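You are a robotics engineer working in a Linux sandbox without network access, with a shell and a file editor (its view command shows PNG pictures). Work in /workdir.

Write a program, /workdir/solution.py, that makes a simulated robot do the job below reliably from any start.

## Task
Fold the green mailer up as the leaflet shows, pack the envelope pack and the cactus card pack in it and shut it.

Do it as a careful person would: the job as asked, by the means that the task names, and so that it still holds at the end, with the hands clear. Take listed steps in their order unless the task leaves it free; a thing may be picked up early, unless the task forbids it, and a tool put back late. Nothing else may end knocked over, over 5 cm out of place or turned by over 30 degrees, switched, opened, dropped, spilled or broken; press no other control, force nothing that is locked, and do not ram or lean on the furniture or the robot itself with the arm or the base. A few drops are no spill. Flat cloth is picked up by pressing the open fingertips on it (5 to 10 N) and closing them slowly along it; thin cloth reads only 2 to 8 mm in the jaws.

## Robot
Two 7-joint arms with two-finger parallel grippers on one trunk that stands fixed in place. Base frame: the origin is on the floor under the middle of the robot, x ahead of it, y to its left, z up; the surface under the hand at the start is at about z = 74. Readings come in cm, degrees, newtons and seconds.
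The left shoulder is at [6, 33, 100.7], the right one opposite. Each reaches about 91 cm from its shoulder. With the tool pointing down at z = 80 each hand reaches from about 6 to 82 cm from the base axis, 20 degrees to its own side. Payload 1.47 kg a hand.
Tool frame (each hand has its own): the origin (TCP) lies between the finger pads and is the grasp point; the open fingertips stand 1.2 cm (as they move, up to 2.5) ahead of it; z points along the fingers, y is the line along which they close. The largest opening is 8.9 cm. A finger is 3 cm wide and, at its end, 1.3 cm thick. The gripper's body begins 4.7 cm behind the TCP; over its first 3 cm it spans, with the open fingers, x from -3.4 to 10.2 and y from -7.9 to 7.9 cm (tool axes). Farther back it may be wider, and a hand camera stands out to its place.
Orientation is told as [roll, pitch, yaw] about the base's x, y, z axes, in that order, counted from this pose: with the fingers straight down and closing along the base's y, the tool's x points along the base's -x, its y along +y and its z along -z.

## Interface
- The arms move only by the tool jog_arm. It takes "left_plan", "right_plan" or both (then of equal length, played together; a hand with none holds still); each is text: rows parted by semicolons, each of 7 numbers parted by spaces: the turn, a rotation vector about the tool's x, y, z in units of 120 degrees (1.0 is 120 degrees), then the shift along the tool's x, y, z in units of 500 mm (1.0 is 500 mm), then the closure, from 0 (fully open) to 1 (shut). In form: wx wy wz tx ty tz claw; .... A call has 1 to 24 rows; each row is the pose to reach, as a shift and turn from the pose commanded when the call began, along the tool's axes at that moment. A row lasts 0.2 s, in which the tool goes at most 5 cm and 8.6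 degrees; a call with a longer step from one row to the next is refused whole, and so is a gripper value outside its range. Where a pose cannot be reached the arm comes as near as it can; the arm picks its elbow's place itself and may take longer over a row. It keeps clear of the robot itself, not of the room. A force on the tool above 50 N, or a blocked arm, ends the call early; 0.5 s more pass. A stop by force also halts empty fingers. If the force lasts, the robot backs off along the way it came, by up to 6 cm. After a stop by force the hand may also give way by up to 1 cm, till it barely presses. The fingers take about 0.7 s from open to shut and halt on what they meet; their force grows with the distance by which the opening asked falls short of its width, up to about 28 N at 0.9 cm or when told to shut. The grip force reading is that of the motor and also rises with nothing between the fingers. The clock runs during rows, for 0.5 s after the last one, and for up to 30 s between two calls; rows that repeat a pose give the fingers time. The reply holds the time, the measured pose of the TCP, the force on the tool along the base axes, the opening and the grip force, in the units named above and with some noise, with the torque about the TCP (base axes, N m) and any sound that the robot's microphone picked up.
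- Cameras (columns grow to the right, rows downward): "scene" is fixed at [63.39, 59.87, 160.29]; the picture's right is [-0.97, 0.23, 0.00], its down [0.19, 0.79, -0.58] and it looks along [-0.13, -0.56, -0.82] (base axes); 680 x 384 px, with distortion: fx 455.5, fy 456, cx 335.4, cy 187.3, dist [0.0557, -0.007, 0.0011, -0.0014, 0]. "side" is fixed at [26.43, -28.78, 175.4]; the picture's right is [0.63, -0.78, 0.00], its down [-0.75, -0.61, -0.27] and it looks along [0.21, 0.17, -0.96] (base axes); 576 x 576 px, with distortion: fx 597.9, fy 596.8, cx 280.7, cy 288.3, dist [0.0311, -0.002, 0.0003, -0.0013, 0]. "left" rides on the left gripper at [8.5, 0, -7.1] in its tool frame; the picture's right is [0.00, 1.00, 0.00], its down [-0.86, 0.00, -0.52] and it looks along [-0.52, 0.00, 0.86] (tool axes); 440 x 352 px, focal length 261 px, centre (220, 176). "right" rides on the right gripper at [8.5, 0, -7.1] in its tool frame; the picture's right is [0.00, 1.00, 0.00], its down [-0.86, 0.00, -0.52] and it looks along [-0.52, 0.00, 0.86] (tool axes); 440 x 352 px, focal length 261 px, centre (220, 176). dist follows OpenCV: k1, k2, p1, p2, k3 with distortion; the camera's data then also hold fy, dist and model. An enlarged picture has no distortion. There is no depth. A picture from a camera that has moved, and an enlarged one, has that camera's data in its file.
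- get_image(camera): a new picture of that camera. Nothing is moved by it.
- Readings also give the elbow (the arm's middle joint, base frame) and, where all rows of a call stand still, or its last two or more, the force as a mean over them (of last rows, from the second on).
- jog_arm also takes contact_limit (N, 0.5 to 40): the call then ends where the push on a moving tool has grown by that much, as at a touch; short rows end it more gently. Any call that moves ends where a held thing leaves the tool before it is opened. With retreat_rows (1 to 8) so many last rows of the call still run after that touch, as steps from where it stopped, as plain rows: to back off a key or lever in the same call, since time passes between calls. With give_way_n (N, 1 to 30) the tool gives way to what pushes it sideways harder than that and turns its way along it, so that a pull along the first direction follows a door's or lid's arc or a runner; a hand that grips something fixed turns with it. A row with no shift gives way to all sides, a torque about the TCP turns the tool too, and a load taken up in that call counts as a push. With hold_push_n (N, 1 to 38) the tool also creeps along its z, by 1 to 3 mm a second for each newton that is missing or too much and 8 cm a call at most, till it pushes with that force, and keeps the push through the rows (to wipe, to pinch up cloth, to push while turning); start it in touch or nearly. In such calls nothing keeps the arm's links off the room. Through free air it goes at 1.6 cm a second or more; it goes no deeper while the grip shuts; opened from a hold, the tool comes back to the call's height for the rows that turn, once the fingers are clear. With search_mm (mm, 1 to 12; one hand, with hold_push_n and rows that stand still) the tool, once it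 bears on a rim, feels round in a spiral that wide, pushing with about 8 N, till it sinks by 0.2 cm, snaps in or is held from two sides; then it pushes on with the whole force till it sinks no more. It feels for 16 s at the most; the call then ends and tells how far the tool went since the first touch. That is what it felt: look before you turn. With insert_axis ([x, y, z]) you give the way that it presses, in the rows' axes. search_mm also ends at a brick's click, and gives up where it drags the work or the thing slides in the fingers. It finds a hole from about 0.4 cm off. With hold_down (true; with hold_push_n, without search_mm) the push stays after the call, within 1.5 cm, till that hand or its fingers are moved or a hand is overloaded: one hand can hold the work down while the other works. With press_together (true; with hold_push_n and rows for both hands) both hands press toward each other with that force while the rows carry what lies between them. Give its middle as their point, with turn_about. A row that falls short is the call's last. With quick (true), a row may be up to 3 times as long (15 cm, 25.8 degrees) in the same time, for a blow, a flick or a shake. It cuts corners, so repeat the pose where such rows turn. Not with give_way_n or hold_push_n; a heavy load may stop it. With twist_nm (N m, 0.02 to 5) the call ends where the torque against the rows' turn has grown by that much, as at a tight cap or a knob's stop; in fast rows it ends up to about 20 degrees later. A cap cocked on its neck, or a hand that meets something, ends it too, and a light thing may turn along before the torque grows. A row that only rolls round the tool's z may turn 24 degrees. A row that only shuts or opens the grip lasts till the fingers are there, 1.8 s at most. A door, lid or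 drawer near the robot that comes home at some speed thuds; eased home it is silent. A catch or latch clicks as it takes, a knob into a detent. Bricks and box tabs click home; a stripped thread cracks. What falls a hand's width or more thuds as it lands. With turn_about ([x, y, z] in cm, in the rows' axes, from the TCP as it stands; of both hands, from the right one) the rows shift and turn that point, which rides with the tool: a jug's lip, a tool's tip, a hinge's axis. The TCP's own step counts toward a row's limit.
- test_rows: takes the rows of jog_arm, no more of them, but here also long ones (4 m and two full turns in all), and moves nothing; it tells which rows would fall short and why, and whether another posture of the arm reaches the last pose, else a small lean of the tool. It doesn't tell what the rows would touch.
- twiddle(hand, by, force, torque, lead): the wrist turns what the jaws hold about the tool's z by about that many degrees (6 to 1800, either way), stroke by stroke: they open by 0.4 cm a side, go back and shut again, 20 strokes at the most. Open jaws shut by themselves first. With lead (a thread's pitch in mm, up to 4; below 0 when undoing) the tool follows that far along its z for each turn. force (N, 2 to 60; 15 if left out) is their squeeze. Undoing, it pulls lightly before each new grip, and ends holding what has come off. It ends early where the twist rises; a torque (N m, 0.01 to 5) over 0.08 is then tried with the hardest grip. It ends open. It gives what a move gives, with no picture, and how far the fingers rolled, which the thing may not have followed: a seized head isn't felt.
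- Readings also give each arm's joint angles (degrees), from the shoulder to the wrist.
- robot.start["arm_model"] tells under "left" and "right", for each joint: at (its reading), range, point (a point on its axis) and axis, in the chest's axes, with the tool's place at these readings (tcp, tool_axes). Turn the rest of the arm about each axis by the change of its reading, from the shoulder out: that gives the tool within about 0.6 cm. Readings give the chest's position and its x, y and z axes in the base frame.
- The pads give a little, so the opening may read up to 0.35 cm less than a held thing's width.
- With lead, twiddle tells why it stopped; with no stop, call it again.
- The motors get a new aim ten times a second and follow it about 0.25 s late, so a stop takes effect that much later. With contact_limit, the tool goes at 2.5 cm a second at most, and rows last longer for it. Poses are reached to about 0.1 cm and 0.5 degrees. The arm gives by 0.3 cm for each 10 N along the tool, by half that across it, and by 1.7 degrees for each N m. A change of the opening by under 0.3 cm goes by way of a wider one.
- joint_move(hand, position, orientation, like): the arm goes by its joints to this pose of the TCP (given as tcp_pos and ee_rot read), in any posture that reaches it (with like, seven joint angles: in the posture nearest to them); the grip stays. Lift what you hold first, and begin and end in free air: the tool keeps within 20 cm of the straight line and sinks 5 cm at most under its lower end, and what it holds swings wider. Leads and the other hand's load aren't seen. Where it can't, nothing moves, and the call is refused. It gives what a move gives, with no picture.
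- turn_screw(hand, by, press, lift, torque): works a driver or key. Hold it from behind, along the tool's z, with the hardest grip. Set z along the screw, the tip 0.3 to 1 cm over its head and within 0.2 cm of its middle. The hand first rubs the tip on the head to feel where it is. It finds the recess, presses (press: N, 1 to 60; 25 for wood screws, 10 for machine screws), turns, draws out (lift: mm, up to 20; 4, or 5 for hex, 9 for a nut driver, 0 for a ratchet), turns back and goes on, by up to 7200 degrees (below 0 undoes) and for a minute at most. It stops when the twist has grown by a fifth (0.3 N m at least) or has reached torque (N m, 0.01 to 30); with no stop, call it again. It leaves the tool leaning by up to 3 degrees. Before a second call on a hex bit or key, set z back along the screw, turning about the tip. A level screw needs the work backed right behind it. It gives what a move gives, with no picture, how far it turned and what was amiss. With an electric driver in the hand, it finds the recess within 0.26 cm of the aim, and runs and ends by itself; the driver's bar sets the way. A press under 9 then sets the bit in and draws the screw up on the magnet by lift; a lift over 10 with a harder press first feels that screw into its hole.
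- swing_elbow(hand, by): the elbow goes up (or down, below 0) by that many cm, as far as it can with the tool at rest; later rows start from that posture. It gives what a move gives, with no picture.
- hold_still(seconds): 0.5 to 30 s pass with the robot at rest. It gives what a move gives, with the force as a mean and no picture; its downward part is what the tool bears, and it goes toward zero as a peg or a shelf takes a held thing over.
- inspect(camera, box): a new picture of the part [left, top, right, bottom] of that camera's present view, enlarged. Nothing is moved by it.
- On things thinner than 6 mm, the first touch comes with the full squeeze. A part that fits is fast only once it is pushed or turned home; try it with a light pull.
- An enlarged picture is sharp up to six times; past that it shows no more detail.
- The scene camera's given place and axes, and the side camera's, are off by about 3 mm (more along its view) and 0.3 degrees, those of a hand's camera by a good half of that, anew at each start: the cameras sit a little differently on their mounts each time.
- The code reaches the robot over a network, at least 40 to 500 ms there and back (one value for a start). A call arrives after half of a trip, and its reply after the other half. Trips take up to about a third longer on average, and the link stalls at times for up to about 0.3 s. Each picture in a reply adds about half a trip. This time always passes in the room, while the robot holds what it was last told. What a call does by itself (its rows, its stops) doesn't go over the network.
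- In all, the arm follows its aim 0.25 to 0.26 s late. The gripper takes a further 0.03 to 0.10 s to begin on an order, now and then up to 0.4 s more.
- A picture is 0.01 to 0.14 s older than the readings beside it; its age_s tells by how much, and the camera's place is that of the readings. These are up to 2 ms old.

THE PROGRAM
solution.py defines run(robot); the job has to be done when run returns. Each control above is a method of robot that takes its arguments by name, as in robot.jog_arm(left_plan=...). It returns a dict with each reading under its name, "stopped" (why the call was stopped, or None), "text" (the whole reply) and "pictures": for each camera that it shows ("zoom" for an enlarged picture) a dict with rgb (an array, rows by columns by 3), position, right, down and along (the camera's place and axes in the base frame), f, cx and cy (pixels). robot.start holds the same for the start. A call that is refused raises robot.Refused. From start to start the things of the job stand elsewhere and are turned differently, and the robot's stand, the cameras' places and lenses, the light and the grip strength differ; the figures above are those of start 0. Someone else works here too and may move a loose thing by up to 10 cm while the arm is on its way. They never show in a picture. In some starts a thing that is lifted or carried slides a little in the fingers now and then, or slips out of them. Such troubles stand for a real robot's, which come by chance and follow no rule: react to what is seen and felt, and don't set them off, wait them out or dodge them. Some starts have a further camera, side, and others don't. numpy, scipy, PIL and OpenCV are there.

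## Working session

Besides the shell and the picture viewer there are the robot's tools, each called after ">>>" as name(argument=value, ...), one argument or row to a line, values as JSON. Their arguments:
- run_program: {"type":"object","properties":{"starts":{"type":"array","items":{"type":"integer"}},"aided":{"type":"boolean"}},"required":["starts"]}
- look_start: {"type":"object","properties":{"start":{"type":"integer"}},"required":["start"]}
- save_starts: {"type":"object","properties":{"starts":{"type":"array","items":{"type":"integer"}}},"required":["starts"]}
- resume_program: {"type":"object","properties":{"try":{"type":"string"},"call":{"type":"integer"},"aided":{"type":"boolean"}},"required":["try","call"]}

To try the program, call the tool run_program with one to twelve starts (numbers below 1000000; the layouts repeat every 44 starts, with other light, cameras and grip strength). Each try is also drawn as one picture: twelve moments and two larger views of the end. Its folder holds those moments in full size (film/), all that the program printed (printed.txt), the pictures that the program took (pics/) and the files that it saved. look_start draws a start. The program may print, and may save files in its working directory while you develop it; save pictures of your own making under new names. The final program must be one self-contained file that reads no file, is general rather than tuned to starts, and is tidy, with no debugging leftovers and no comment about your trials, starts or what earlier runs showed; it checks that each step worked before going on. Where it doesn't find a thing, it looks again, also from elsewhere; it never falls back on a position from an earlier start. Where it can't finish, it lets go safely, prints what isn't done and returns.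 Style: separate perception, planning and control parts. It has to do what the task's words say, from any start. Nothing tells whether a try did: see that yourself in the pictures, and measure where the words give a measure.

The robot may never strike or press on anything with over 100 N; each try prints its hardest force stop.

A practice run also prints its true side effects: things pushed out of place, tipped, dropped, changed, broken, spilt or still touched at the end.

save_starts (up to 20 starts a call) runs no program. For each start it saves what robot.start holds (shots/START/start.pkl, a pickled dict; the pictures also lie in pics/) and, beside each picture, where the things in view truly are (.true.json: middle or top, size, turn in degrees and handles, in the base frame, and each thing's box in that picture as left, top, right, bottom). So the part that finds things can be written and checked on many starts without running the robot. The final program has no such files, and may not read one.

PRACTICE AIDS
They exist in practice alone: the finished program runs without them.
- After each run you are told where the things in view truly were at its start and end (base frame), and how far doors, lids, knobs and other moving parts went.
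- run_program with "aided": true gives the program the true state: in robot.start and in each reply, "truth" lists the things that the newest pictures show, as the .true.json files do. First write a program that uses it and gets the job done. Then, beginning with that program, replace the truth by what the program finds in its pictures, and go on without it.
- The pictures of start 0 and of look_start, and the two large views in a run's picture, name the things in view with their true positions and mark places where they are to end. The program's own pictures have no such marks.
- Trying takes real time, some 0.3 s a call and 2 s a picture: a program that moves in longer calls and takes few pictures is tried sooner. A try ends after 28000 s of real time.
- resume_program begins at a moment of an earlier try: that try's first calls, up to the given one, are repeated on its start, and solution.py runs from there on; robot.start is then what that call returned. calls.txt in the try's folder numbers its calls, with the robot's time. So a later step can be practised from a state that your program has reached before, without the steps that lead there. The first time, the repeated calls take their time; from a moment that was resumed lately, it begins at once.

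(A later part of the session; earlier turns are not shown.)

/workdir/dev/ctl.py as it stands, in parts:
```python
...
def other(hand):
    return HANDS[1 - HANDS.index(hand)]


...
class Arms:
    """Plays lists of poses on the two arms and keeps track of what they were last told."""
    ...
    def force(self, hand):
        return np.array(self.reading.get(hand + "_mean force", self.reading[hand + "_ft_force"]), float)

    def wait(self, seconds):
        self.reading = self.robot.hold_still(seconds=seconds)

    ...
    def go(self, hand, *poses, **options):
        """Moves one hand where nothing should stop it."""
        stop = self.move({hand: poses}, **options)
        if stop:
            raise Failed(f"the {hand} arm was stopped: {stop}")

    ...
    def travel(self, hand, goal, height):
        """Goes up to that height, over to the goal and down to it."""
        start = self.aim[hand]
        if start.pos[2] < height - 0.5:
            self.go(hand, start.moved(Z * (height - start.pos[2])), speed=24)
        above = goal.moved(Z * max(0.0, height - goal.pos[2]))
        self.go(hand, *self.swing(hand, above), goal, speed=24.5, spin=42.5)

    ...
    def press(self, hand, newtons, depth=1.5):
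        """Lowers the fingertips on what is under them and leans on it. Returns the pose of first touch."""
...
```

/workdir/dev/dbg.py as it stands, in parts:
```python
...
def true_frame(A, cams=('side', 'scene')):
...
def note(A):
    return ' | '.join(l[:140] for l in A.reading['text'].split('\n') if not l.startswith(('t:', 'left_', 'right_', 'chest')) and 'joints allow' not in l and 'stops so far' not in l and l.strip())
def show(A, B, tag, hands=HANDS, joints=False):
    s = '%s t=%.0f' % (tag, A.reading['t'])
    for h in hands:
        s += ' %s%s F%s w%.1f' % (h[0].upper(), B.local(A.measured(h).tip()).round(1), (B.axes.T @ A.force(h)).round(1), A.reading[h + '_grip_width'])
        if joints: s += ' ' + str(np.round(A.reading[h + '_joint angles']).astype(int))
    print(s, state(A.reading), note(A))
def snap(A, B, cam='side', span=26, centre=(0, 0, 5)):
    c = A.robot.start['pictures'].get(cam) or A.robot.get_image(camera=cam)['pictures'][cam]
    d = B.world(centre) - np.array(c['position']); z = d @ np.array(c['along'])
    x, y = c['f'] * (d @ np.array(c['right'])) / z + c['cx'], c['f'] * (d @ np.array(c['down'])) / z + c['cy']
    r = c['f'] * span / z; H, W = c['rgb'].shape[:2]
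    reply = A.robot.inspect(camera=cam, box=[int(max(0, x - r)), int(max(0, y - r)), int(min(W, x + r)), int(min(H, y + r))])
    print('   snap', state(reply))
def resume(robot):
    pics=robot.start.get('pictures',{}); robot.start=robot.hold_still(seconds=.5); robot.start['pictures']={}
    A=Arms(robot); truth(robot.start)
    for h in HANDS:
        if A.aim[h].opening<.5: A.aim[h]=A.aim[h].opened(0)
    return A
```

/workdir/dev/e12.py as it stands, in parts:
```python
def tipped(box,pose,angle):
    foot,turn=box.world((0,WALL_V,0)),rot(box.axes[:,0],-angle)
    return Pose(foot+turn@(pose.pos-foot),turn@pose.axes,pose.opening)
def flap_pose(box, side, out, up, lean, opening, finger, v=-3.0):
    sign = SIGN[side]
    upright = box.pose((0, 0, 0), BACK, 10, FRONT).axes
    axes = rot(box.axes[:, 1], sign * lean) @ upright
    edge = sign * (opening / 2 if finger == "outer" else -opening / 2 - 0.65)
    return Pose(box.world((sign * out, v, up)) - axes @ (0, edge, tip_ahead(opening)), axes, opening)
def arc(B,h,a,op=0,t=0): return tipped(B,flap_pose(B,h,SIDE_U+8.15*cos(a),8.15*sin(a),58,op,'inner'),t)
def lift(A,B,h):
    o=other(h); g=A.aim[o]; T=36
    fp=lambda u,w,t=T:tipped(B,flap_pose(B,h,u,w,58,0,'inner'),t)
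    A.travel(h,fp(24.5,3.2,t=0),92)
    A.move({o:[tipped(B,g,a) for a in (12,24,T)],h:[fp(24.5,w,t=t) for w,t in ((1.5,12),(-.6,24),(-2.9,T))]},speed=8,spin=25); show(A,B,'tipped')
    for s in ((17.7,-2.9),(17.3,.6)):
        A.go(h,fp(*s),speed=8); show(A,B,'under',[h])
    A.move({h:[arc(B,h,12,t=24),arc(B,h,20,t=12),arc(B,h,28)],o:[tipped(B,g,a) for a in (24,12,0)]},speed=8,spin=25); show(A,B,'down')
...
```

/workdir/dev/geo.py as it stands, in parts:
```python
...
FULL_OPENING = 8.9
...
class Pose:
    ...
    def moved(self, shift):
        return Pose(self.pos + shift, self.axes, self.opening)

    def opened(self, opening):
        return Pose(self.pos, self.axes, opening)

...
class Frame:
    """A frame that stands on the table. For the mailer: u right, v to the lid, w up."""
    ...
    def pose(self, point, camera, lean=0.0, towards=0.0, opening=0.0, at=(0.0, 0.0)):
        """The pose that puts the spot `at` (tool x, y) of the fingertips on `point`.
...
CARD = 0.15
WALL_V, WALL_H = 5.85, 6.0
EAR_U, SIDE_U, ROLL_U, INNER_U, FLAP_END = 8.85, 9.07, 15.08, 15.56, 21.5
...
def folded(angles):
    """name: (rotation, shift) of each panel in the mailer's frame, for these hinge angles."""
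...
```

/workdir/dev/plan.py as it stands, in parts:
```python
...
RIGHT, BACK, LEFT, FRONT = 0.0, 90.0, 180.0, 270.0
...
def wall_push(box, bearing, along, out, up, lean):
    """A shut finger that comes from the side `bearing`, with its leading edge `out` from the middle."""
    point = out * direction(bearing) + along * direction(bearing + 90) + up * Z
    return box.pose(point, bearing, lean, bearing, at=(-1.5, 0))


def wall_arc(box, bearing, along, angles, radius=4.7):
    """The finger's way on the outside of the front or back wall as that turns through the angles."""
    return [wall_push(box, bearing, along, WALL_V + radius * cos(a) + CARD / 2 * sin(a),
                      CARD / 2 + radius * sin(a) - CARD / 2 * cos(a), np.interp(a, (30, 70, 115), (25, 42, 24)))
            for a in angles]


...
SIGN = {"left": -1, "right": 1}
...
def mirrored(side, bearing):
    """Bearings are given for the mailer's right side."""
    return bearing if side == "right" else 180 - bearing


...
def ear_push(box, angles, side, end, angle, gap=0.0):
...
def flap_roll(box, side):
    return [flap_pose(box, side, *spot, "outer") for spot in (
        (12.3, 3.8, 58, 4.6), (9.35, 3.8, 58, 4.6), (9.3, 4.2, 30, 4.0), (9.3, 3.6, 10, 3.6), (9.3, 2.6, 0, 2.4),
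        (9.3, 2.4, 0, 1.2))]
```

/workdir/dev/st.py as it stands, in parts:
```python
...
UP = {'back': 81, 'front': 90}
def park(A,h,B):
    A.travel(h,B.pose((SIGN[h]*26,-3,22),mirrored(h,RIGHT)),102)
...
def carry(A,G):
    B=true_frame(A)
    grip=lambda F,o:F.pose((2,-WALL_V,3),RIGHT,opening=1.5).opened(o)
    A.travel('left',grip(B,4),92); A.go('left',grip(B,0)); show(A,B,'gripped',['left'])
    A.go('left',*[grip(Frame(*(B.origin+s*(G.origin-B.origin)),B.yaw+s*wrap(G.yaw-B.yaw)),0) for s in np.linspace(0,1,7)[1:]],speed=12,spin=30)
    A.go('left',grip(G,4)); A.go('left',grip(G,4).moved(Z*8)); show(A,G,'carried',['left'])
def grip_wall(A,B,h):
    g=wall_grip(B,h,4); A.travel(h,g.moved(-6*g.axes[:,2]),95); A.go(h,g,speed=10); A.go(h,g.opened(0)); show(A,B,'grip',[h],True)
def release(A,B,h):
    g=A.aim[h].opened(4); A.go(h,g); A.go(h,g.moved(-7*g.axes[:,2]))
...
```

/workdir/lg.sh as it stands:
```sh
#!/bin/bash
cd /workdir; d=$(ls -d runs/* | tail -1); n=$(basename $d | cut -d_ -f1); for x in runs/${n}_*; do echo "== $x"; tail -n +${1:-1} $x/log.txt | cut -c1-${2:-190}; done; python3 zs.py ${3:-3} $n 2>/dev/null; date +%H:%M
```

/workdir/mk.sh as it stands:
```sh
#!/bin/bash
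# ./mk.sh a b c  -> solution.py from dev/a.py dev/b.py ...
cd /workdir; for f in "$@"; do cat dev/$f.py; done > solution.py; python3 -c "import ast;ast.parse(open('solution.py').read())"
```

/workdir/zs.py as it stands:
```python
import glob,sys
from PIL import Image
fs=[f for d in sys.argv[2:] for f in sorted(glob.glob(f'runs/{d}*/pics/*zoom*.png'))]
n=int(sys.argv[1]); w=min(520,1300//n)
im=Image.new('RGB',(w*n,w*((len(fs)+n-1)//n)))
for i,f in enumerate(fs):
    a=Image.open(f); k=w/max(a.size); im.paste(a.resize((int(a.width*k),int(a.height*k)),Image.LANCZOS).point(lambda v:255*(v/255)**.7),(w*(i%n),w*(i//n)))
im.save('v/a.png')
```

View /workdir/runs/033_start10/pics/187_zoom.png

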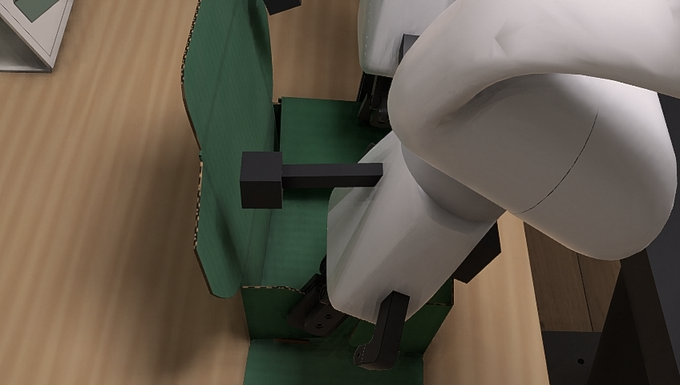

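```bash
cd /workdir && cut -c1-170 runs/011_start10/printed.txt | head -60; echo; cut -c1-200 runs/027_start10/log.txt | sed -n 18,70p
```

```text
hold t=11.8 L[ -2.99 -15.     0.86] F[0.  0.1 0. ] R[2.42 4.3  0.73] F[ 3.9 -0.9 11.3] [43.7, 14.0, 74.1] -79.0 0  
slide t=15.3 L[ -3.16 -13.16   0.12] F[-1.5 -8.2  3.2] R[2.5  4.39 0.71] F[ 4.6  1.  14.6] [43.9, 14.1, 74.1] -79.0 0  
arc t=18.6 L[ -2.9  -10.6    4.08] F[-0.   0.4  0. ] R[2.45 4.49 0.8 ] F[ 3.4  2.8 14.9] [44.4, 14.3, 74.1] -80.0 0 fw=5 
slide t=22.1 L[ -3.2  -12.84   0.18] F[-2.7 -9.8  1.7] R[2.43 3.98 0.66] F[ 3.1  4.4 14.8] [44.8, 14.5, 74.1] -82.0 0 fw=4 
arc t=25.5 L[ -2.78 -10.33   4.2 ] F[-1.  -3.8  2.2] R[2.44 3.99 0.66] F[ 3.3  4.4 15.9] [44.9, 14.5, 74.1] -82.0 0 fw=54 
off t=28.0 L[ -2.65 -13.91   4.14] F[ 0.1 -0.2  0. ] R[2.43 3.98 0.66] F[ 3.3  3.7 15.7] [44.9, 14.5, 74.1] -82.0 0 fw=24 
fold 135 t=33.5 L[-2.83 -3.77  2.76] F[ 0.5 -1.5  0.7] [44.9, 14.5, 74.1] -82.0 0 fw=137 
  back t=35.8 L[-2.88 -9.95  2.61] F[-0.3 -0.3  0.2] [44.9, 14.5, 74.1] -82.0 0 fw=71 
fold 135 t=38.2 L[-2.87 -3.57  2.75] F[-0.1 -2.   1.5] [44.9, 14.5, 74.1] -82.0 0 fw=138 lfe=-2 rfe=-2 
  back t=40.5 L[-2.92 -9.92  2.63] F[-0.3 -0.3 -0.2] [44.9, 14.5, 74.1] -82.0 0 fw=75 lfe=-1 rfe=-1 
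fold 135 t=42.9 L[-2.86 -3.56  2.77] F[ 0.2 -1.7  0.5] [44.9, 14.5, 74.1] -82.0 0 fw=138 lfe=-2 rfe=-2 
held t=63.4 L[-2.88 -3.56  2.77] F[ 0.1 -1.3  1. ] [44.9, 14.5, 74.1] -82.0 0 fw=138 lfe=-2 rfe=-2 
  back t=65.8 L[ -2.73 -10.03   2.69] F[-0.   0.1 -0.2] [44.9, 14.5, 74.1] -82.0 0 fw=82 lfe=-1 rfe=-1 
fold 142 t=69.7 L[-2.78 -3.1   3.56] F[-1.3 -3.   2.7] [44.9, 14.5, 74.1] -82.0 0 fw=143 lfe=-10 rfe=-10 
  back t=72.5 L[-2.6  -8.91  3.35] F[ 0.1  0.1 -0.1] [44.9, 14.5, 74.1] -82.0 0 fw=83 lfe=-1 rfe=-1 
fold 148 t=76.7 L[-2.69 -2.86  3.06] F[ 0.7 -5.3  5.1] [44.9, 14.5, 74.1] -82.0 0 fw=148 lfe=-22 rfe=-22 
  back t=79.5 L[-2.9  -9.02  3.55] F[-0.2 -0.  -0. ] [44.9, 14.5, 74.1] -82.0 0 fw=85 lfe=-7 rfe=-7 
fold 154 t=84.2 L[-2.73 -2.67  2.63] F[-1.3 -6.6  6.5] [44.9, 14.5, 74.1] -82.0 0 fw=153 lfe=-38 rfe=-38 
     [44.9, 14.5, 74.1] -82.0 0 fw=154 lfe=-39 rfe=-39
  back t=87.2 L[-2.74 -8.96  3.46] F[-0.1 -0.   0.1] [44.9, 14.5, 74.1] -82.0 0 fw=88 lfe=-17 rfe=-17 
fold 160 t=92.2 L[-2.79 -2.27  2.09] F[-0.1 -5.1  5.2] [44.9, 14.5, 74.1] -82.0 0 fw=160 lfe=-67 rfe=-67 
  back t=95.2 L[-2.77 -9.08  3.4 ] F[-0.3 -0.1  0.1] [44.9, 14.5, 74.1] -82.0 0 fw=91 lfe=-30 rfe=-30 
fold 167 t=100.5 L[-2.84 -2.23  1.7 ] F[-1.3 -8.  10.6] [44.9, 14.5, 74.1] -82.0 0 fw=164 lfe=-75 rfe=-75 
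  back t=103.5 L[-2.87 -9.1   3.52] F[-0.   0.  -0.3] [44.9, 14.5, 74.1] -82.0 0 fw=94 lfe=-35 rfe=-35 
fold 174 t=109.4 L[-2.86 -2.14  1.48] F[ -4.8 -13.9  21. ] [44.9, 14.6, 74.1] -82.0 0 fw=166 lfe=-79 rfe=-79 
     [44.9, 14.6, 74.1] -82.0 0 fw=166 lfe=-79 rfe=-79
  back t=112.7 L[-2.87 -8.92  3.52] F[ 0.2  0.3 -0.1] [44.9, 14.6, 74.1] -82.0 0 fw=96 lfe=-40 rfe=-40 

arc120 t=101 L[1.9 4.8 3.3] F[-0.1  2.4 -0.3] w0.0 [40.3, 15.2, 74.1] 3.0 0 bw=123 fw=22 lid=2 
arc141 t=103 L[2.  3.8 2.3] F[-1.7  7.   5.6] w0.0 [40.3, 15.2, 74.1] 3.0 0 bw=141 fw=22 lid=-22 rbe=-6 lbe=-6 
held t=123 L[2.  3.8 2.4] F[-0.7  5.3  4.9] w0.0 R[ 2.  -2.9  0.8] F[-1.7 -2.3 10.9] w6.1 [40.4, 15.2, 74.1] 3.0 0 bw=142 fw=22 lid=-23 rbe=-8 lbe=-8 
back t=125 L[ 2.1 14.1  3.7] F[ 0.   0.8 -0.4] w0.0 [40.4, 15.2, 74.1] 3.0 0 fw=22 lid=-9 bw=80 
hold t=143 L[9.5 1.2 0.3] F[-4.8  1.5 16. ] w8.9 [ 73  35 -51 125  35  40 -90] [40.4, 15.2, 74.1] 2.0 0 fw=22 bw=79 lid=-9 
under t=144 R[ -6.2 -11.7   1. ] F[-0.5 -1.4 -0.2] w0.0 [40.4, 15.2, 74.1] 2.0 0 fw=32 bw=79 lid=-9 
arc60 t=146 R[-5.9 -9.4  3.2] F[-0.1 -0.4 -2.1] w0.0 [40.4, 15.2, 74.1] 2.0 0 fw=60 bw=79 lid=-9 
arc120 t=147 R[-6.  -4.9  3.5] F[-0.3 -2.   0.3] w0.0 [40.4, 15.2, 74.1] 2.0 0 fw=122 bw=79 
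arc141 t=149 R[-6.  -3.6  2.6] F[-0.9 -3.1  2.3] w0.0 [40.4, 15.2, 74.1] 2.0 0 rfe=-5 lfe=-5 fw=140 bw=79 
held t=169 L[9.6 1.1 0.3] F[-3.5  1.7 15.4] w9.0 R[-6.  -3.5  2.6] F[ 0.4 -2.2  1.7] w0.0 [40.4, 15.2, 74.1] 2.0 0 rfe=-6 lfe=-6 fw=141 bw=79 
back t=171 R[ -6.1 -14.    4. ] F[0.3 0.2 1.4] w0.0 [40.4, 15.2, 74.1] 2.0 0 bw=79 fw=84 lid=-9 
   snap [40.4, 15.2, 74.1] 2.0 0 lid=-9 bw=79 fw=84
gripped t=182 L[ 1.9 -5.9  3.1] F[-0.1  0.2 -0.2] w0.2 [40.5, 15.2, 74.2] 2.0 1 fw=89 bw=77 lid=-9 
carried t=188 L[ 1.9 -5.8 11.2] F[-1.2  0.  -0.6] w4.0 [40.9, 4.8, 74.1] -90.0 0 fw=84 lid=-9 bw=76 
grip t=200 R[ 4.3 -5.9  3. ] F[-0.2 -0.1  0.1] w0.2 [-97 -10 144 144  73  24  71] [40.9, 4.8, 74.1] -90.0 0 fw=90 bw=75 lid=-9 
back ear t=207 L[-6.7  3.6  3.3] F[-0.2 -0.3  0.2] w0.0 [ 90  15 -50 143 118   6  75] [40.9, 4.8, 74.2] -90.0 1 lbe=142 fw=90 low=-1 bw=71 lwt=1 lid=-9 
off t=210 L[-15.    0.3   9.6] F[ 0.6  0.3 -0.1] w0.0 [40.8, 4.8, 74.2] -90.0 1 fw=90 lwt=1 lbe=74 low=-1 bw=70 
front ear t=216 L[-6.6 -3.2  3.1] F[-0.4  0.1  0.4] w0.0 [ 23   1   8 149  20  27 134] [40.8, 4.8, 74.2] -90.0 1 lfe=150 fw=90 low=-1 lbe=74 lwt=1 bw=70 
off t=218 L[-12.5  -2.7  11.1] F[ 0.2 -0.3 -0.1] w0.0 [40.9, 4.8, 74.2] -90.0 1 fw=90 lfe=77 lbe=74 low=-1 lwt=1 bw=70 
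grip t=229 L[-4.2 -5.9  3.2] F[0.2 0.2 0.2] w0.2 [ 43  -1  -9 155  62  24  66] [40.9, 4.8, 74.1] -90.0 0 lfe=77 fw=90 lbe=74 lwt=1 bw=69 lid=-9 
back ear t=236 R[6.7 3.5 3.3] F[ 0.4 -0.2  0.3] w0.0 [-93 -22 145 134 105   0 100] [40.9, 4.9, 74.1] -90.0 0 rbe=142 lfe=77 fw=90 bw=72 lbe=74 lid=-9 
off t=238 R[15.1  0.6  9.6] F[-0.5 -0.3  0.3] w0.0 [40.9, 4.9, 74.1] -90.0 0 lfe=77 fw=90 lbe=74 rbe=73 lwt=1 bw=71 
front ear t=245 R[ 6.5 -3.1  3. ] F[-0.1  0.2  0.1] w0.0 [-108  -12  151  138   30   29  138] [40.9, 4.8, 74.1] -90.0 0 rfe=152 lfe=77 fw=90 rbe=73 lbe=74 bw=71 
off t=247 R[12.4 -2.7 10.8] F[-0.8  0.4  0. ] w0.0 [40.9, 4.8, 74.1] -90.0 0 lfe=77 fw=90 rfe=79 lbe=74 rbe=73 bw=71 
   snap [40.9, 4.8, 74.1] -90.0 0 lfe=77 fw=90 rfe=79 lbe=74 rbe=73 bw=71
rocked t=255 L[-5. -6.  4.] F[0.1 0.2 0.1] w0.2 R[24.3 -2.4  2.5] F[-0.7  1.1 23.9] w0.0 [40.8, 5.3, 74.1] -90.0 0 lfe=77 fw=90 lbe=74 bw=70 rfe=79 
under t=256 R[20.6 -2.3  2.4] F[16.  -5.2 29.1] w0.0 [41.6, 6.2, 74.2] -86.0 1 lfe=77 fw=88 lbe=74 rfe=78 bw=70 rbe=73 
down t=258 L[-4.3 -5.7  4. ] F[-6.3 -1.5 14.3] w0.2 R[18.6 -2.5  4. ] F[-0.3 -0.1 -0.2] w0.0 [41.2, 4.5, 74.1] -90.0 0 lfe=77 fw=90 rfe=78 lbe=73 rbe=73 bw=70 
flap t=259 R[16.8 -2.6  5.7] F[-0.4 -0.4 -0.3] w1.5 [41.2, 4.5, 74.1] -90.0 0 lfe=77 fw=90 rfe=78 lbe=73 rbe=73 bw=70 
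flap t=260 R[14.5 -2.5  5.9] F[-0.1  0.4  0. ] w4.0 [41.2, 4.5, 74.1] -90.0 0 lfe=77 fw=90 rfe=78 rbe=73 lbe=73 bw=70 
flap t=262 R[11.  -2.8  5.7] F[ 0.8 -0.5 -0.5] w4.6 [41.2, 4.4, 74.1] -90.0 0 rfe=78 lfe=77 fw=90 rbe=73 lbe=73 bw=70 
flap t=263 R[ 8.1 -2.6  5.6] F[ 0.   0.6 -0.7] w4.6 [41.2, 4.4, 74.1] -90.0 0 rfe=90 lfe=77 fw=90 rbe=73 lbe=73 bw=70 
flap t=265 R[ 7.6 -2.5  5.2] F[ 0.4 -0.1  0.5] w4.0 [41.2, 4.4, 74.1] -90.0 0 rfe=93 lfe=77 fw=90 rbe=73 lbe=73 bw=70 
flap t=267 R[ 7.5 -2.5  4.1] F[ 0.6 -0.1 -0.1] w3.6 [41.2, 4.4, 74.1] -90.0 0 rfe=92 lfe=77 fw=90 rbe=73 lbe=73 bw=70 
flap t=268 R[ 8.  -2.6  2.5] F[ 0.5 -0.8 -0.4] w2.4 [41.2, 4.4, 74.1] -90.0 0 rfe=92 lfe=77 fw=90 rbe=73 lbe=73 bw=70 
flap t=269 R[ 8.7 -2.6  2.6] F[ 0.   0.  -0.5] w1.2 [41.2, 4.4, 74.1] -90.0 0 rfe=93 lfe=77 fw=90 rbe=73 lbe=73 bw=70 
   snap [41.2, 4.4, 74.1] -90.0 0 rfe=93 lfe=77 fw=90 rbe=73 lbe=73 bw=70
pinch t=271 L[-4.3 -5.6  3.8] F[-3.1  0.4 13.7] w0.2 R[ 9.1 -2.6  2.4] F[ 8.6 -0.9  4.3] w0.2 [41.2, 4.4, 74.1] -90.0 0 rfe=90 lfe=77 fw=90 rbe=73 lbe=73 bw=70 
off t=273 R[ 8.8 -2.6 10.6] F[-0.5 -0.3  0.4] w3.0 [41.2, 4.4, 74.1] -90.0 0 lfe=77 fw=90 rfe=79 lbe=73 rbe=73 bw=70 
   snap [41.2, 4.4, 74.1] -90.0 0 lfe=77 fw=90 rfe=79 lbe=73 rbe=73 bw=70
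```

```bash
cd /workdir && cat dev/e11.py dev/quiet.py; sed -n 55,85p runs/027_start10/calls.txt | cut -c1-150
```

```text
def run(robot):
    A=Arms(robot); truth(robot.start)
    A.travel('right',Frame(35,-30,74,0).pose((0,0,25),270),100)
    B=drag(A,Frame(39.5,15.3,74,0))
    back_wall(A)
    front_wall(A); snap(A,B,'scene')
    carry(A,Frame(41,5,74,-90))
    B=true_frame(A); park(A,'left',B)
    grip_wall(A,B,'right'); B=true_frame(A); ears(A,B,'left'); release(A,B,'right'); park(A,'right',B)
    B=true_frame(A); grip_wall(A,B,'left'); B=true_frame(A); ears(A,B,'right'); snap(A,B,span=16)
    flap(A,B,'right')

import builtins
LOG=[]
def print(*a): LOG.append(' '.join(map(str,a)))
_run=run
def run(robot):
    try: _run(robot)
    except Exception as e:
        import traceback; LOG.append(traceback.format_exc()[-700:])
    finally:
        open('log.txt','w').write('\n'.join(LOG)+'\n'); builtins.print(LOG[-1][-300:])
55 96.1 s jog_arm
56 97.8 s jog_arm
57 99.9 s jog_arm
58 101.0 s jog_arm
59 102.6 s jog_arm
60 123.1 s hold_still
61 125.1 s jog_arm
62 126.8 s jog_arm
63 128.1 s jog_arm
64 128.2 s get_image
65 129.7 s jog_arm
66 131.1 s jog_arm
67 134.6 s jog_arm
68 138.2 s jog_arm
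69 139.3 s jog_arm
70 140.6 s jog_arm
71 142.0 s jog_arm
72 143.2 s jog_arm
73 144.4 s jog_arm
74 145.5 s jog_arm
75 147.3 s jog_arm
76 148.8 s jog_arm
77 169.4 s hold_still
78 171.3 s jog_arm
79 172.5 s jog_arm
80 173.8 s jog_arm
81 176.2 s jog_arm
82 176.3 s inspect
83 176.4 s get_image
84 177.3 s jog_arm
85 181.1 s jog_arm
```

```bash
cd /workdir
python3 - <<'E'
import re
s=open('dev/plan.py').read()
s=s.replace("np.interp(a, (30, 70, 115), (25, 42, 24))","np.interp(a, (30, 70, 115, 141, 160), (25, 42, 24, 22, 8))")
open('dev/plan.py','w').write(s)
E
cat > dev/e13.py <<'E'
def front_wall(A):
    B=true_frame(A); u=-6
    A.travel('right',wall_push(B,FRONT,u,14,1.6,25),88)
    hold=B.pose((9.5,2.0,CARD),FRONT,9,FRONT,FULL_OPENING)
    A.travel('left',hold.moved(Z*.8),103); A.press('left',18); show(A,B,'hold',['left'],joints=True)
    A.go('right',wall_push(B,FRONT,u,10.4,1.6,25),speed=6)
    for a in ((30,45,60,70,80,90,100,110,120,130,141),(150,156,161,161,161)):
        A.go('right',*wall_arc(B,FRONT,u,a),speed=6 if a[0]<100 else 2); show(A,B,'arc%d'%a[-1],['right'])
    A.wait(25); show(A,B,'held')
    A.go('right',*wall_arc(B,FRONT,u,(150,130,110,90,75)),wall_push(B,FRONT,u,13,5,42),speed=10); show(A,B,'back',['right'])
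    A.go('left',A.aim['left'].moved(Z*12))
    A.travel('right',Frame(35,-30,74,0).pose((0,0,22),270),96)
def ears(A,B,h):
    for end in ('back','front'):
        a0=(0,) if end=='back' else (-40,-20,0)
        first=ear_push(B,UP,h,end,a0[0],1.2)
        A.travel(h,first.moved(-8*first.axes[:,2]),90); A.go(h,first,speed=12)
        A.go(h,*[ear_push(B,UP,h,end,a) for a in a0+(20,40,60,80,100,120,135,150,150,150)],speed=8); show(A,B,end+' ear',[h])
        p=ear_push(B,UP,h,end,80); A.go(h,*[ear_push(B,UP,h,end,a) for a in (120,100,80)],p.moved(-8*p.axes[:,2]),speed=12)
def ear_grip(B,h,bw,ear,opening):
    turn,shift=folded({'back':bw,h+' back ear':ear})[h+' back ear']
    spot=turn[:,:2]@(SIGN[h]*(EAR_U+3.8),WALL_V+2.4)+shift
    out=mirrored(h,270+90-ear)
    up=B.pose(folded({'back':90,h+' back ear':ear})[h+' back ear'][0][:,:2]@(SIGN[h]*(EAR_U+3.8),WALL_V+2.4)+folded({'back':90,h+' back ear':ear})[h+' back ear'][1],out,15,out,1.0)
    return tipped(B,up,90-bw).opened(opening)
def ear_hold(A,B,h):
    p=ear_grip(B,h,68,72,4)
    A.travel(h,p.moved(-5*p.axes[:,2]),92); A.go(h,p,speed=8); A.go(h,p.opened(0)); show(A,B,'ear',[h],True)
    A.go(h,*[ear_grip(B,h,a,e,0) for a,e in ((74,66),(81,60),(87,55))],speed=4); show(A,B,'upright',[h])
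    A.press(h,9); show(A,B,'pressed',[h])
def roll(A,B,h):
    A.go(h,*[arc(B,h,*s) for s in ((40,0),(55,.5),(70,2),(83,3.6),(95,4.6))],speed=6); show(A,B,'up')
    for p in flap_roll(B,h)[1:]:
        A.go(h,p,speed=6,spin=30); show(A,B,'flap')
        if np.linalg.norm(A.force(h))>8: break
    else:
        A.go(h,flap_pose(B,h,9.05,2.4,0,0.5,'outer').opened(0)); show(A,B,'pinch')
    A.robot.inspect(camera=other(h),box=[0,0,440,352])
    A.go(h,A.aim[h].opened(3)); A.go(h,A.aim[h].moved(Z*8)); show(A,B,'off',[h])
    snap(A,B,span=14)
def run(robot):
    A=resume(robot)
    front_wall(A)
    carry(A,Frame(39,19,74,-90))
    B=true_frame(A); park(A,'left',B)
    grip_wall(A,B,'right'); B=true_frame(A); ears(A,B,'left'); release(A,B,'right'); park(A,'right',B); show(A,B,'free',[])
    B=true_frame(A); grip_wall(A,B,'left'); B=true_frame(A); ears(A,B,'right'); show(A,B,'ears',[]); snap(A,B,span=16)
    lift(A,B,'right')
    A.go('right',*[arc(B,'right',a) for a in (40,55,70,55,40,33)],speed=8)
    release(A,B,'left'); B=true_frame(A); ear_hold(A,B,'left'); B=true_frame(A)
    roll(A,B,'right')
    park(A,'right',B); release(A,B,'left'); park(A,'left',B); B=true_frame(A); show(A,B,'free',[]); snap(A,B,'scene',span=14)
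E
sed -i '/^def run/,$d' dev/e12.py; ./mk.sh geo ctl plan dbg st walls e12 e13 quiet
```

```text
(no output)
```

>>> resume_program(
  try="027_start10",
  call=63,
  aided=true,
)

```text
start 10: the program ran to its end; ended at 147 s after 12 calls; force stops 0; side effects: mailer is still touched; mailer front is still touched; mailer right side is still touched; picture: runs/034_start10/film.png
truly, at the start (base frame, cm): green mailer middle [43.7, 13.9, 74.1], turned -79.0 degrees; envelope pack middle [49.0, -15.3, 74.8], turned -35.0 degrees; green mailer inside top [44.1, 14.0, 74.2], turned -79.0 degrees; cactus card pack middle [37.1, -19.8, 74.9], turned -63.0 degrees; mailer leaflet middle [73.9, -19.0, 87.3], turned -90.0 degrees; green mailer front wall middle [35.1, 12.1, 74.1], turned to 0.0 degrees (shut 90.0, open 0.0); green mailer right inner wall middle [47.4, -4.3, 74.1], turned to 0.0 degrees (shut 90.0, open 0.0); green mailer left front ear middle [32.9, 23.4, 74.1], turned to -0.0 degrees (shut 90.0, open 0.0); green mailer right front ear middle [37.5, 0.9, 74.1], turned to -0.0 degrees (shut 90.0, open 0.0); green mailer left outer wall middle [41.3, 25.7, 74.1], turned to -0.0 degrees (shut 90.0, open 0.0); green mailer right outer wall middle [46.1, 2.0, 74.1], turned to -0.0 degrees (shut 90.0, open 0.0); green mailer right wall top middle [46.8, -1.1, 74.1], turned to 0.0 degrees (shut 90.0, open 0.0); green mailer back wall middle [52.4, 15.6, 74.1], turned to -0.0 degrees (shut 90.0, open 0.0); green mailer left wall top middle [40.6, 28.9, 74.1], turned to 0.0 degrees (shut 90.0, open 0.0); green mailer left back ear middle [49.9, 26.8, 74.1], turned to 0.0 degrees (shut 90.0, open 0.0); green mailer left inner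 wall middle [40.0, 32.0, 74.1], turned to 0.0 degrees (shut 90.0, open 0.0)
truly, at the end (base frame, cm): green mailer middle [40.0, 15.2, 74.1], turned 0.0 degrees; envelope pack middle [49.0, -15.3, 74.8], turned -35.0 degrees; green mailer inside top [40.0, 15.6, 74.2], turned 0.0 degrees; cactus card pack middle [37.1, -19.8, 74.9], turned -63.0 degrees; green mailer right outer wall middle [52.1, 15.2, 74.1], turned to -0.0 degrees (shut 90.0, open 0.0); green mailer right back ear middle [51.4, 21.8, 76.8], turned to -1.1 degrees (shut 90.0, open 0.0); green mailer right front ear middle [51.4, 11.4, 76.1], turned to -6.1 degrees (shut 90.0, open 0.0); green mailer right wall top middle [55.3, 15.2, 74.1], turned to 0.2 degrees (shut 90.0, open 0.0); green mailer left front ear middle [28.6, 11.3, 76.1], turned to -6.1 degrees (shut 90.0, open 0.0); green mailer front wall middle [40.0, 11.6, 76.0], turned to 141.0 degrees (shut 90.0, open 0.0); green mailer left outer wall middle [27.9, 15.1, 74.1], turned to 0.1 degrees (shut 90.0, open 0.0); green mailer right inner wall middle [58.5, 15.2, 74.1], turned to 0.0 degrees (shut 90.0, open 0.0); green mailer back wall middle [40.0, 21.8, 77.0], turned to 75.3 degrees (shut 90.0, open 0.0); green mailer left wall top middle [24.7, 15.1, 74.1], turned to 0.0 degrees (shut 90.0, open 0.0); green mailer right lid wing middle [50.4, 24.6, 85.5], turned to 0.4 degrees (shut 90.0, open 0.0); green mailer left back ear middle [28.5, 21.7, 76.8], turned to -1.1 degrees (shut 90.0, open 0.0)
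truly, parts that move: green mailer front wall turns from 90 (shut) to 0 (open) degrees: 0 at the start, 0 to 0 on the way, 0 at the end; green mailer right inner wall turns from 90 (shut) to 0 (open) degrees: 0 at the start, 0 to 0 on the way, 0 at the end; green mailer left front ear turns from 90 (shut) to 0 (open) degrees: -0 at the start, -0 to -0 on the way, -0 at the end; green mailer right front ear turns from 90 (shut) to 0 (open) degrees: -0 at the start, -0 to -0 on the way, -0 at the end; green mailer left outer wall turns from 90 (shut) to 0 (open) degrees: -0 at the start, -0 to -0 on the way, -0 at the end; green mailer right outer wall turns from 90 (shut) to 0 (open) degrees: -0 at the start, -0 to -0 on the way, 0 at the end; green mailer right wall top turns from 90 (shut) to 0 (open) degrees: 0 at the start, 0 to 0 on the way, -0 at the end; green mailer back wall turns from 90 (shut) to 0 (open) degrees: -0 at the start, -0 to -0 on the way, 0 at the end
rc(B,FRONT,u,a),speed=6 if a[0]<100 else 2); show(A,B,'arc%d'%a[-1],['right'])
    ~~~~^^^^^^^^^^^^^^^^^^^^^^^^^^^^^^^^^^^^^^^^^^^^^^^^^^^^^^^^^^^
  File "solution.py", line 225, in go
    raise Failed(f"the {hand} arm was stopped: {stop}")
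<run_path>.Failed: the right arm was stopped: out of reach
```

```bash
cd /workdir && ./lg.sh 1 200 2
```

```text
== runs/034_start10
hold t=142 L[9.5 1.8 0.4] F[-3.7  0.9 13.5] w8.9 [ 74  35 -51 125  32  40 -88] [40.0, 15.1, 74.1] 0.0 0 fw=29 bw=76 lid=-6  
arc141 t=146 R[-6.1 -3.8  2.5] F[-0.2 -3.4  1.5] w0.0 rfe=-3 lfe=-2 fw=139  
Traceback (most recent call last):
  File "solution.py", line 667, in run
    try: _run(robot)
         ~~~~^^^^^^^
  File "solution.py", line 651, in run
    front_wall(A)
    ~~~~~~~~~~^^^
  File "solution.py", line 616, in front_wall
    A.go('right',*wall_arc(B,FRONT,u,a),speed=6 if a[0]<100 else 2); show(A,B,'arc%d'%a[-1],['right'])
    ~~~~^^^^^^^^^^^^^^^^^^^^^^^^^^^^^^^^^^^^^^^^^^^^^^^^^^^^^^^^^^^
  File "solution.py", line 225, in go
    raise Failed(f"the {hand} arm was stopped: {stop}")
<run_path>.Failed: the right arm was stopped: out of reach

09:36
```

```bash
cd /workdir && cat runs/034_start10/calls.txt | tail -4; cat dev/clear.py | head -70; ls runs/034_start10/film
```

```text
72 142.1 s jog_arm
73 143.4 s jog_arm
74 146.2 s jog_arm
75 147.1 s jog_arm
"""Offline tools: hand model, clearance to panels, IK, drawing."""
exec(open('/workdir/dev/geo.py').read())
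np.set_printoptions(precision=2, suppress=True, linewidth=200)
def hand_boxes(opening):
    a,h=tip_ahead(opening),opening/2
    B={}
    for s,n in ((1,'+'),(-1,'-')):
        for name,x,y0,y1,z0,z1 in (('pad',1.5,h,h+.65,a-.9,a),('finger',1.5,h,h+1.25,a-4,a-.9),('joint',1.5,h+.2,h+2,a-5.2,a-4),
                              ('link',1.5,h+.6,h+3.3,a-6.6,a-5.2),('knuckle',.7,5,8.3,-8.6,-4.3)):
            B[name+n]=((-x,min(s*y0,s*y1),z0),(x,max(s*y0,s*y1),z1))
    B['body']=((-3.4,-5,-12),(3.4,5,-4.7))
    B['camera']=((7,-2.3,-10.1),(10.3,2.3,-6.2))
    B['stalk']=((3.4,-1,-12),(7,1,-9))
    B['backbox']=((-5.7,-1.8,-12),(-3.4,1.8,-7.9))
    B['wrist']=((-4.5,-4.5,-28),(4.5,4.5,-12))
    return B
def poly_points(P,step=.3):
    """points on a planar polygon"""
    e1=P[1]-P[0]; e1/=np.linalg.norm(e1); n=np.zeros(3)
    for i in range(len(P)): n+=np.cross(P[i],P[(i+1)%len(P)])
    n/=np.linalg.norm(n); e2=np.cross(n,e1)
    q=np.c_[(P-P[0])@e1,(P-P[0])@e2].astype(np.float32)
    g=np.stack(np.meshgrid(np.arange(q[:,0].min(),q[:,0].max(),step*2),np.arange(q[:,1].min(),q[:,1].max(),step*2)),-1).reshape(-1,2)
    g=np.array([p for p in g if cv2.pointPolygonTest(q,(float(p[0]),float(p[1])),False)>=0]).reshape(-1,2)
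    pts=[P[0]+g[:,:1]*e1+g[:,1:]*e2]
    for i in range(len(P)):
        a,b=P[i],P[(i+1)%len(P)]; k=max(2,int(np.linalg.norm(b-a)/step)); pts.append(np.linspace(a,b,k))
    return np.vstack(pts)
FLAT={n:poly_points(np.c_[np.array(p[3],float),np.zeros(len(p[3]))]) for n,p in PANELS.items()}
def panel_points(angles):
    return {n:FLAT[n]@r.T+t for n,(r,t) in folded(angles).items()}
def box_dist(pts,lo,hi):
    lo,hi=np.array(lo),np.array(hi); d=np.abs(pts-(lo+hi)/2)-(hi-lo)/2
    return np.linalg.norm(np.maximum(d,0),axis=1)+np.minimum(d.max(1),0)
def corners(lo,hi): return np.array([[x,y,z] for x in (lo[0],hi[0]) for y in (lo[1],hi[1]) for z in (lo[2],hi[2])])
def hand_points(pose,step=1.):
    out=[]
    for lo,hi in hand_boxes(pose.opening).values():
        g=np.stack(np.meshgrid(*[np.linspace(l,h,max(2,int((h-l)/step)+1)) for l,h in zip(lo,hi)]),-1).reshape(-1,3); out.append(g)
    return np.vstack(out)@pose.axes.T+pose.pos
def clearance(pose,pts,skip=()):
    """pts: name->points (same frame as pose). returns sorted [(dist,part,thing)]"""
    out=[]
    for part,(lo,hi) in hand_boxes(pose.opening).items():
        for n,p in pts.items():
            if any(part.startswith(a) and b in n for a,b in skip): continue
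            out.append((round(float(box_dist((p-pose.pos)@pose.axes,lo,hi).min()-.075),2),part,n))
        if not any(part.startswith(a) and b=='table' for a,b in skip):
            out.append((round(float((corners(lo,hi)@pose.axes.T+pose.pos)[:,2].min()),2),part,'table'))
    return sorted(out)
def brief(c,n=3):
    seen=set(); o=[]
    for d,p,t in c:
        if t not in seen: seen.add(t); o.append('%s/%s %.1f'%(p,t,d))
    return ', '.join(o[:n])
# ---- arm
M=eval(open('/workdir/dev/arm_model.txt').read()); CHEST=np.array([0,0,100.7])
def fk(h,q):
    m=M[h]; R=np.eye(3); t=np.zeros(3); ax=[]; pt=[]
    for i in range(7):
        a=np.array(m['axis'][i]); a=a/np.linalg.norm(a); p=np.array(m['point'][i])
        ax.append(R@a); pt.append(R@p+t+CHEST)
        r=rot(a,q[i]-m['at'][i]); t=t+R@(p-r@p); R=R@r
    return R@np.array(m['tcp'])+t+CHEST,R@np.array(m['tool_axes']).T,np.array(ax),np.array(pt)
def ik(h,q,pose,n=30):
    q=np.array(q,float); lo,hi=np.array(M[h]['range']).T
    for _ in range(n):
        p,R,ax,pt=fk(h,q)
        e=np.r_[(pose.pos-p)/30,Rotation.from_matrix(pose.axes@R.T).as_rotvec()]
        J=np.vstack([np.cross(ax,p-pt).T/30,ax.T])
00_0s.png
01_12s.png
02_27s.png
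03_39s.png
04_51s.png
05_63s.png
06_69s.png
07_80s.png
08_91s.png
09_122s.png
10_138s.png
11_147s.png
```

View /workdir/runs/034_start10/film.png

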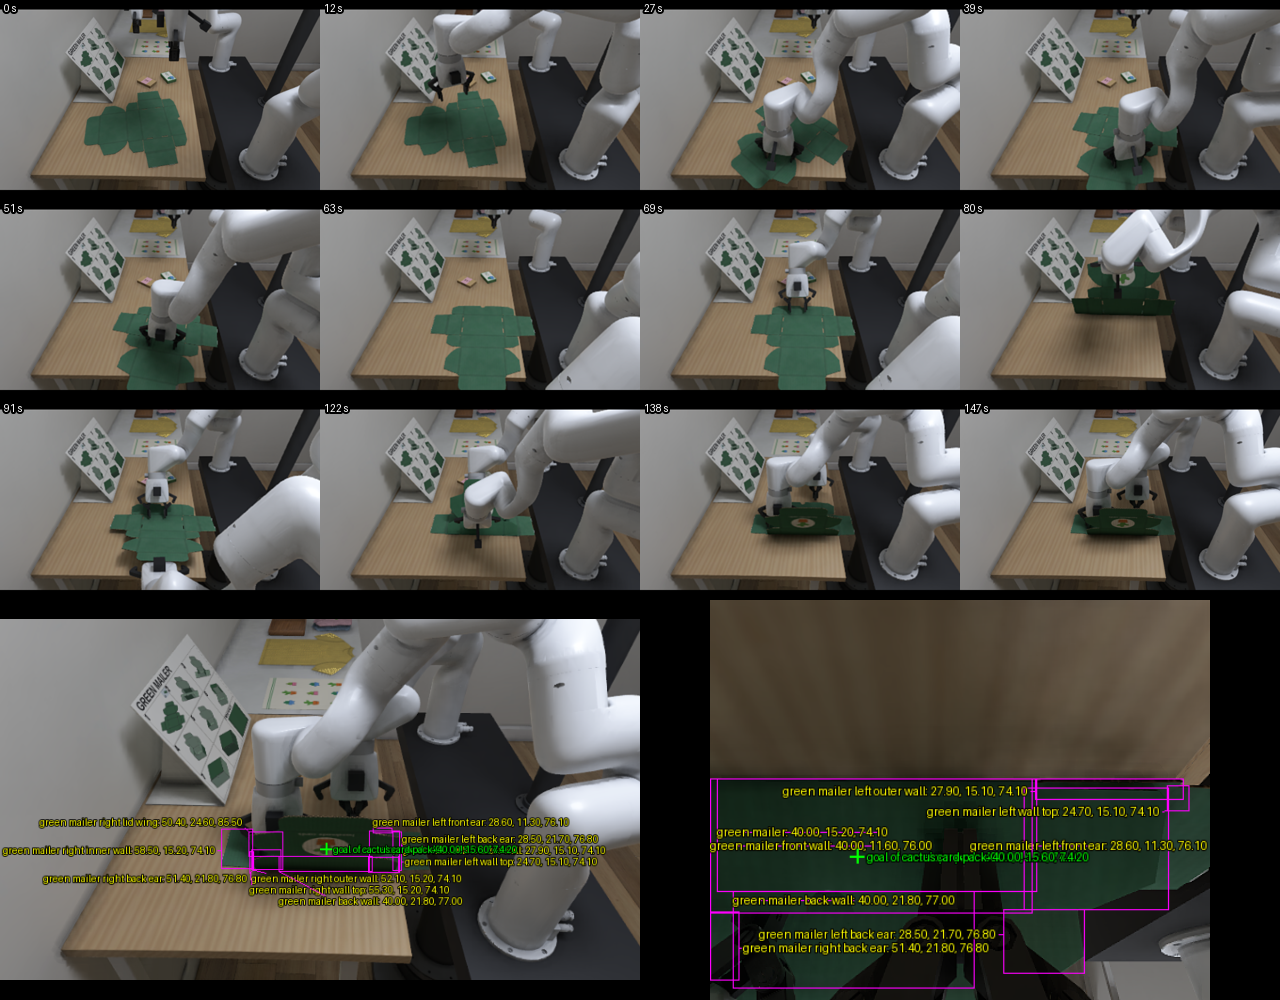

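```bash
cd /workdir && sed -i 's/(25, 42, 24, 22, 8)/(25, 42, 24, 24, 20)/' dev/plan.py && python3 - <<'E'
s=open('dev/quiet.py').read()
s=s.replace("LOG.append(traceback.format_exc()[-700:])","LOG.append(' < '.join('%s:%d'%(f.name,f.lineno) for f in traceback.extract_tb(e.__traceback__)[::-1])+' '+repr(e)[:400]+' || '+(note(ARMS[-1]) if ARMS else ''))")
s=s.replace("LOG=[]","LOG=[]; ARMS=[]\n_init=Arms.__init__\ndef _i(self,r): _init(self,r); ARMS.append(self)\nArms.__init__=_i")
open('dev/quiet.py','w').write(s)
E
sed -i 's/l\[:140\]/l[:240]/' dev/dbg.py; ./mk.sh geo ctl plan dbg st walls e12 e13 quiet
```

```text
(no output)
```

>>> resume_program(
  try="027_start10",
  call=63,
  aided=true,
)

```text
start 10: the program ran to its end; ended at 296 s after 87 calls; force stops 0; side effects: mailer left back ear is still touched; mailer right inner is still touched; picture: runs/035_start10/film.png
truly, at the start (base frame, cm): green mailer middle [43.7, 13.9, 74.1], turned -79.0 degrees; envelope pack middle [49.0, -15.3, 74.8], turned -35.0 degrees; green mailer inside top [44.1, 14.0, 74.2], turned -79.0 degrees; cactus card pack middle [37.1, -19.8, 74.9], turned -63.0 degrees; mailer leaflet middle [73.9, -19.0, 87.3], turned -90.0 degrees; green mailer front wall middle [35.1, 12.1, 74.1], turned to 0.0 degrees (shut 90.0, open 0.0); green mailer right inner wall middle [47.4, -4.3, 74.1], turned to 0.0 degrees (shut 90.0, open 0.0); green mailer left front ear middle [32.9, 23.4, 74.1], turned to -0.0 degrees (shut 90.0, open 0.0); green mailer right front ear middle [37.5, 0.9, 74.1], turned to -0.0 degrees (shut 90.0, open 0.0); green mailer left outer wall middle [41.3, 25.7, 74.1], turned to -0.0 degrees (shut 90.0, open 0.0); green mailer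 right outer wall middle [46.1, 2.0, 74.1], turned to -0.0 degrees (shut 90.0, open 0.0); green mailer right wall top middle [46.8, -1.1, 74.1], turned to 0.0 degrees (shut 90.0, open 0.0); green mailer back wall middle [52.4, 15.6, 74.1], turned to -0.0 degrees (shut 90.0, open 0.0); green mailer left wall top middle [40.6, 28.9, 74.1], turned to 0.0 degrees (shut 90.0, open 0.0); green mailer left back ear middle [49.9, 26.8, 74.1], turned to 0.0 degrees (shut 90.0, open 0.0); green mailer left inner wall middle [40.0, 32.0, 74.1], turned to 0.0 degrees (shut 90.0, open 0.0)
truly, at the end (base frame, cm): green mailer middle [37.7, 20.0, 74.1], turned -100.0 degrees; envelope pack middle [49.0, -15.2, 74.8], turned -35.0 degrees; green mailer inside top [38.1, 19.9, 74.2], turned -100.0 degrees; cactus card pack middle [36.6, -16.6, 74.9], turned -63.0 degrees; green mailer right wall top middle [36.1, 11.1, 80.2], turned to 75.2 degrees (shut 90.0, open 0.0); green mailer left back ear middle [43.3, 29.1, 77.2], turned to 64.1 degrees (shut 90.0, open 0.0); green mailer right front ear middle [32.8, 11.8, 77.1], turned to 89.4 degrees (shut 90.0, open 0.0); green mailer right inner wall middle [36.4, 12.6, 77.6], turned to 79.5 degrees (shut 90.0, open 0.0); green mailer right outer wall middle [36.1, 10.9, 77.1], turned to 88.8 degrees (shut 90.0, open 0.0); green mailer left outer wall middle [39.8, 31.9, 74.1], turned to 0.5 degrees (shut 90.0, open 0.0); green mailer left front ear middle [35.9, 29.8, 77.1], turned to 76.7 degrees (shut 90.0, open 0.0); green mailer right back ear middle [39.7, 10.6, 77.3], turned to 89.3 degrees (shut 90.0, open 0.0); green mailer left wall top middle [40.3, 35.0, 74.2], turned to 0.5 degrees (shut 90.0, open 0.0); green mailer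 left inner wall middle [40.9, 38.2, 74.2], turned to 0.4 degrees (shut 90.0, open 0.0); green mailer left lid wing middle [47.4, 28.9, 85.8], turned to 0.1 degrees (shut 90.0, open 0.0); green mailer front wall middle [31.8, 21.0, 77.1], turned to 87.3 degrees (shut 90.0, open 0.0)
truly, parts that move: green mailer front wall turns from 90 (shut) to 0 (open) degrees: 0 at the start, 0 to 0 on the way, 0 at the end; green mailer right inner wall turns from 90 (shut) to 0 (open) degrees: 0 at the start, 0 to 0 on the way, 0 at the end; green mailer left front ear turns from 90 (shut) to 0 (open) degrees: -0 at the start, -0 to -0 on the way, -0 at the end; green mailer right front ear turns from 90 (shut) to 0 (open) degrees: -0 at the start, -0 to -0 on the way, -0 at the end; green mailer left outer wall turns from 90 (shut) to 0 (open) degrees: -0 at the start, -0 to -0 on the way, -0 at the end; green mailer right outer wall turns from 90 (shut) to 0 (open) degrees: -0 at the start, -0 to -0 on the way, -0 at the end; green mailer right wall top turns from 90 (shut) to 0 (open) degrees: 0 at the start, 0 to 0 on the way, 0 at the end; green mailer back wall turns from 90 (shut) to 0 (open) degrees: -0 at the start, -0 to -0 on the way, -0 at the end
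go:225 < roll:642 < run:659 < run:670 Failed('the right arm was stopped: out of reach') || right hand out of reach, approached as far as the arm can: row 2 (row 2: the arm would meet the other arm; short by 0.7 cm and 6.0 degrees)
```

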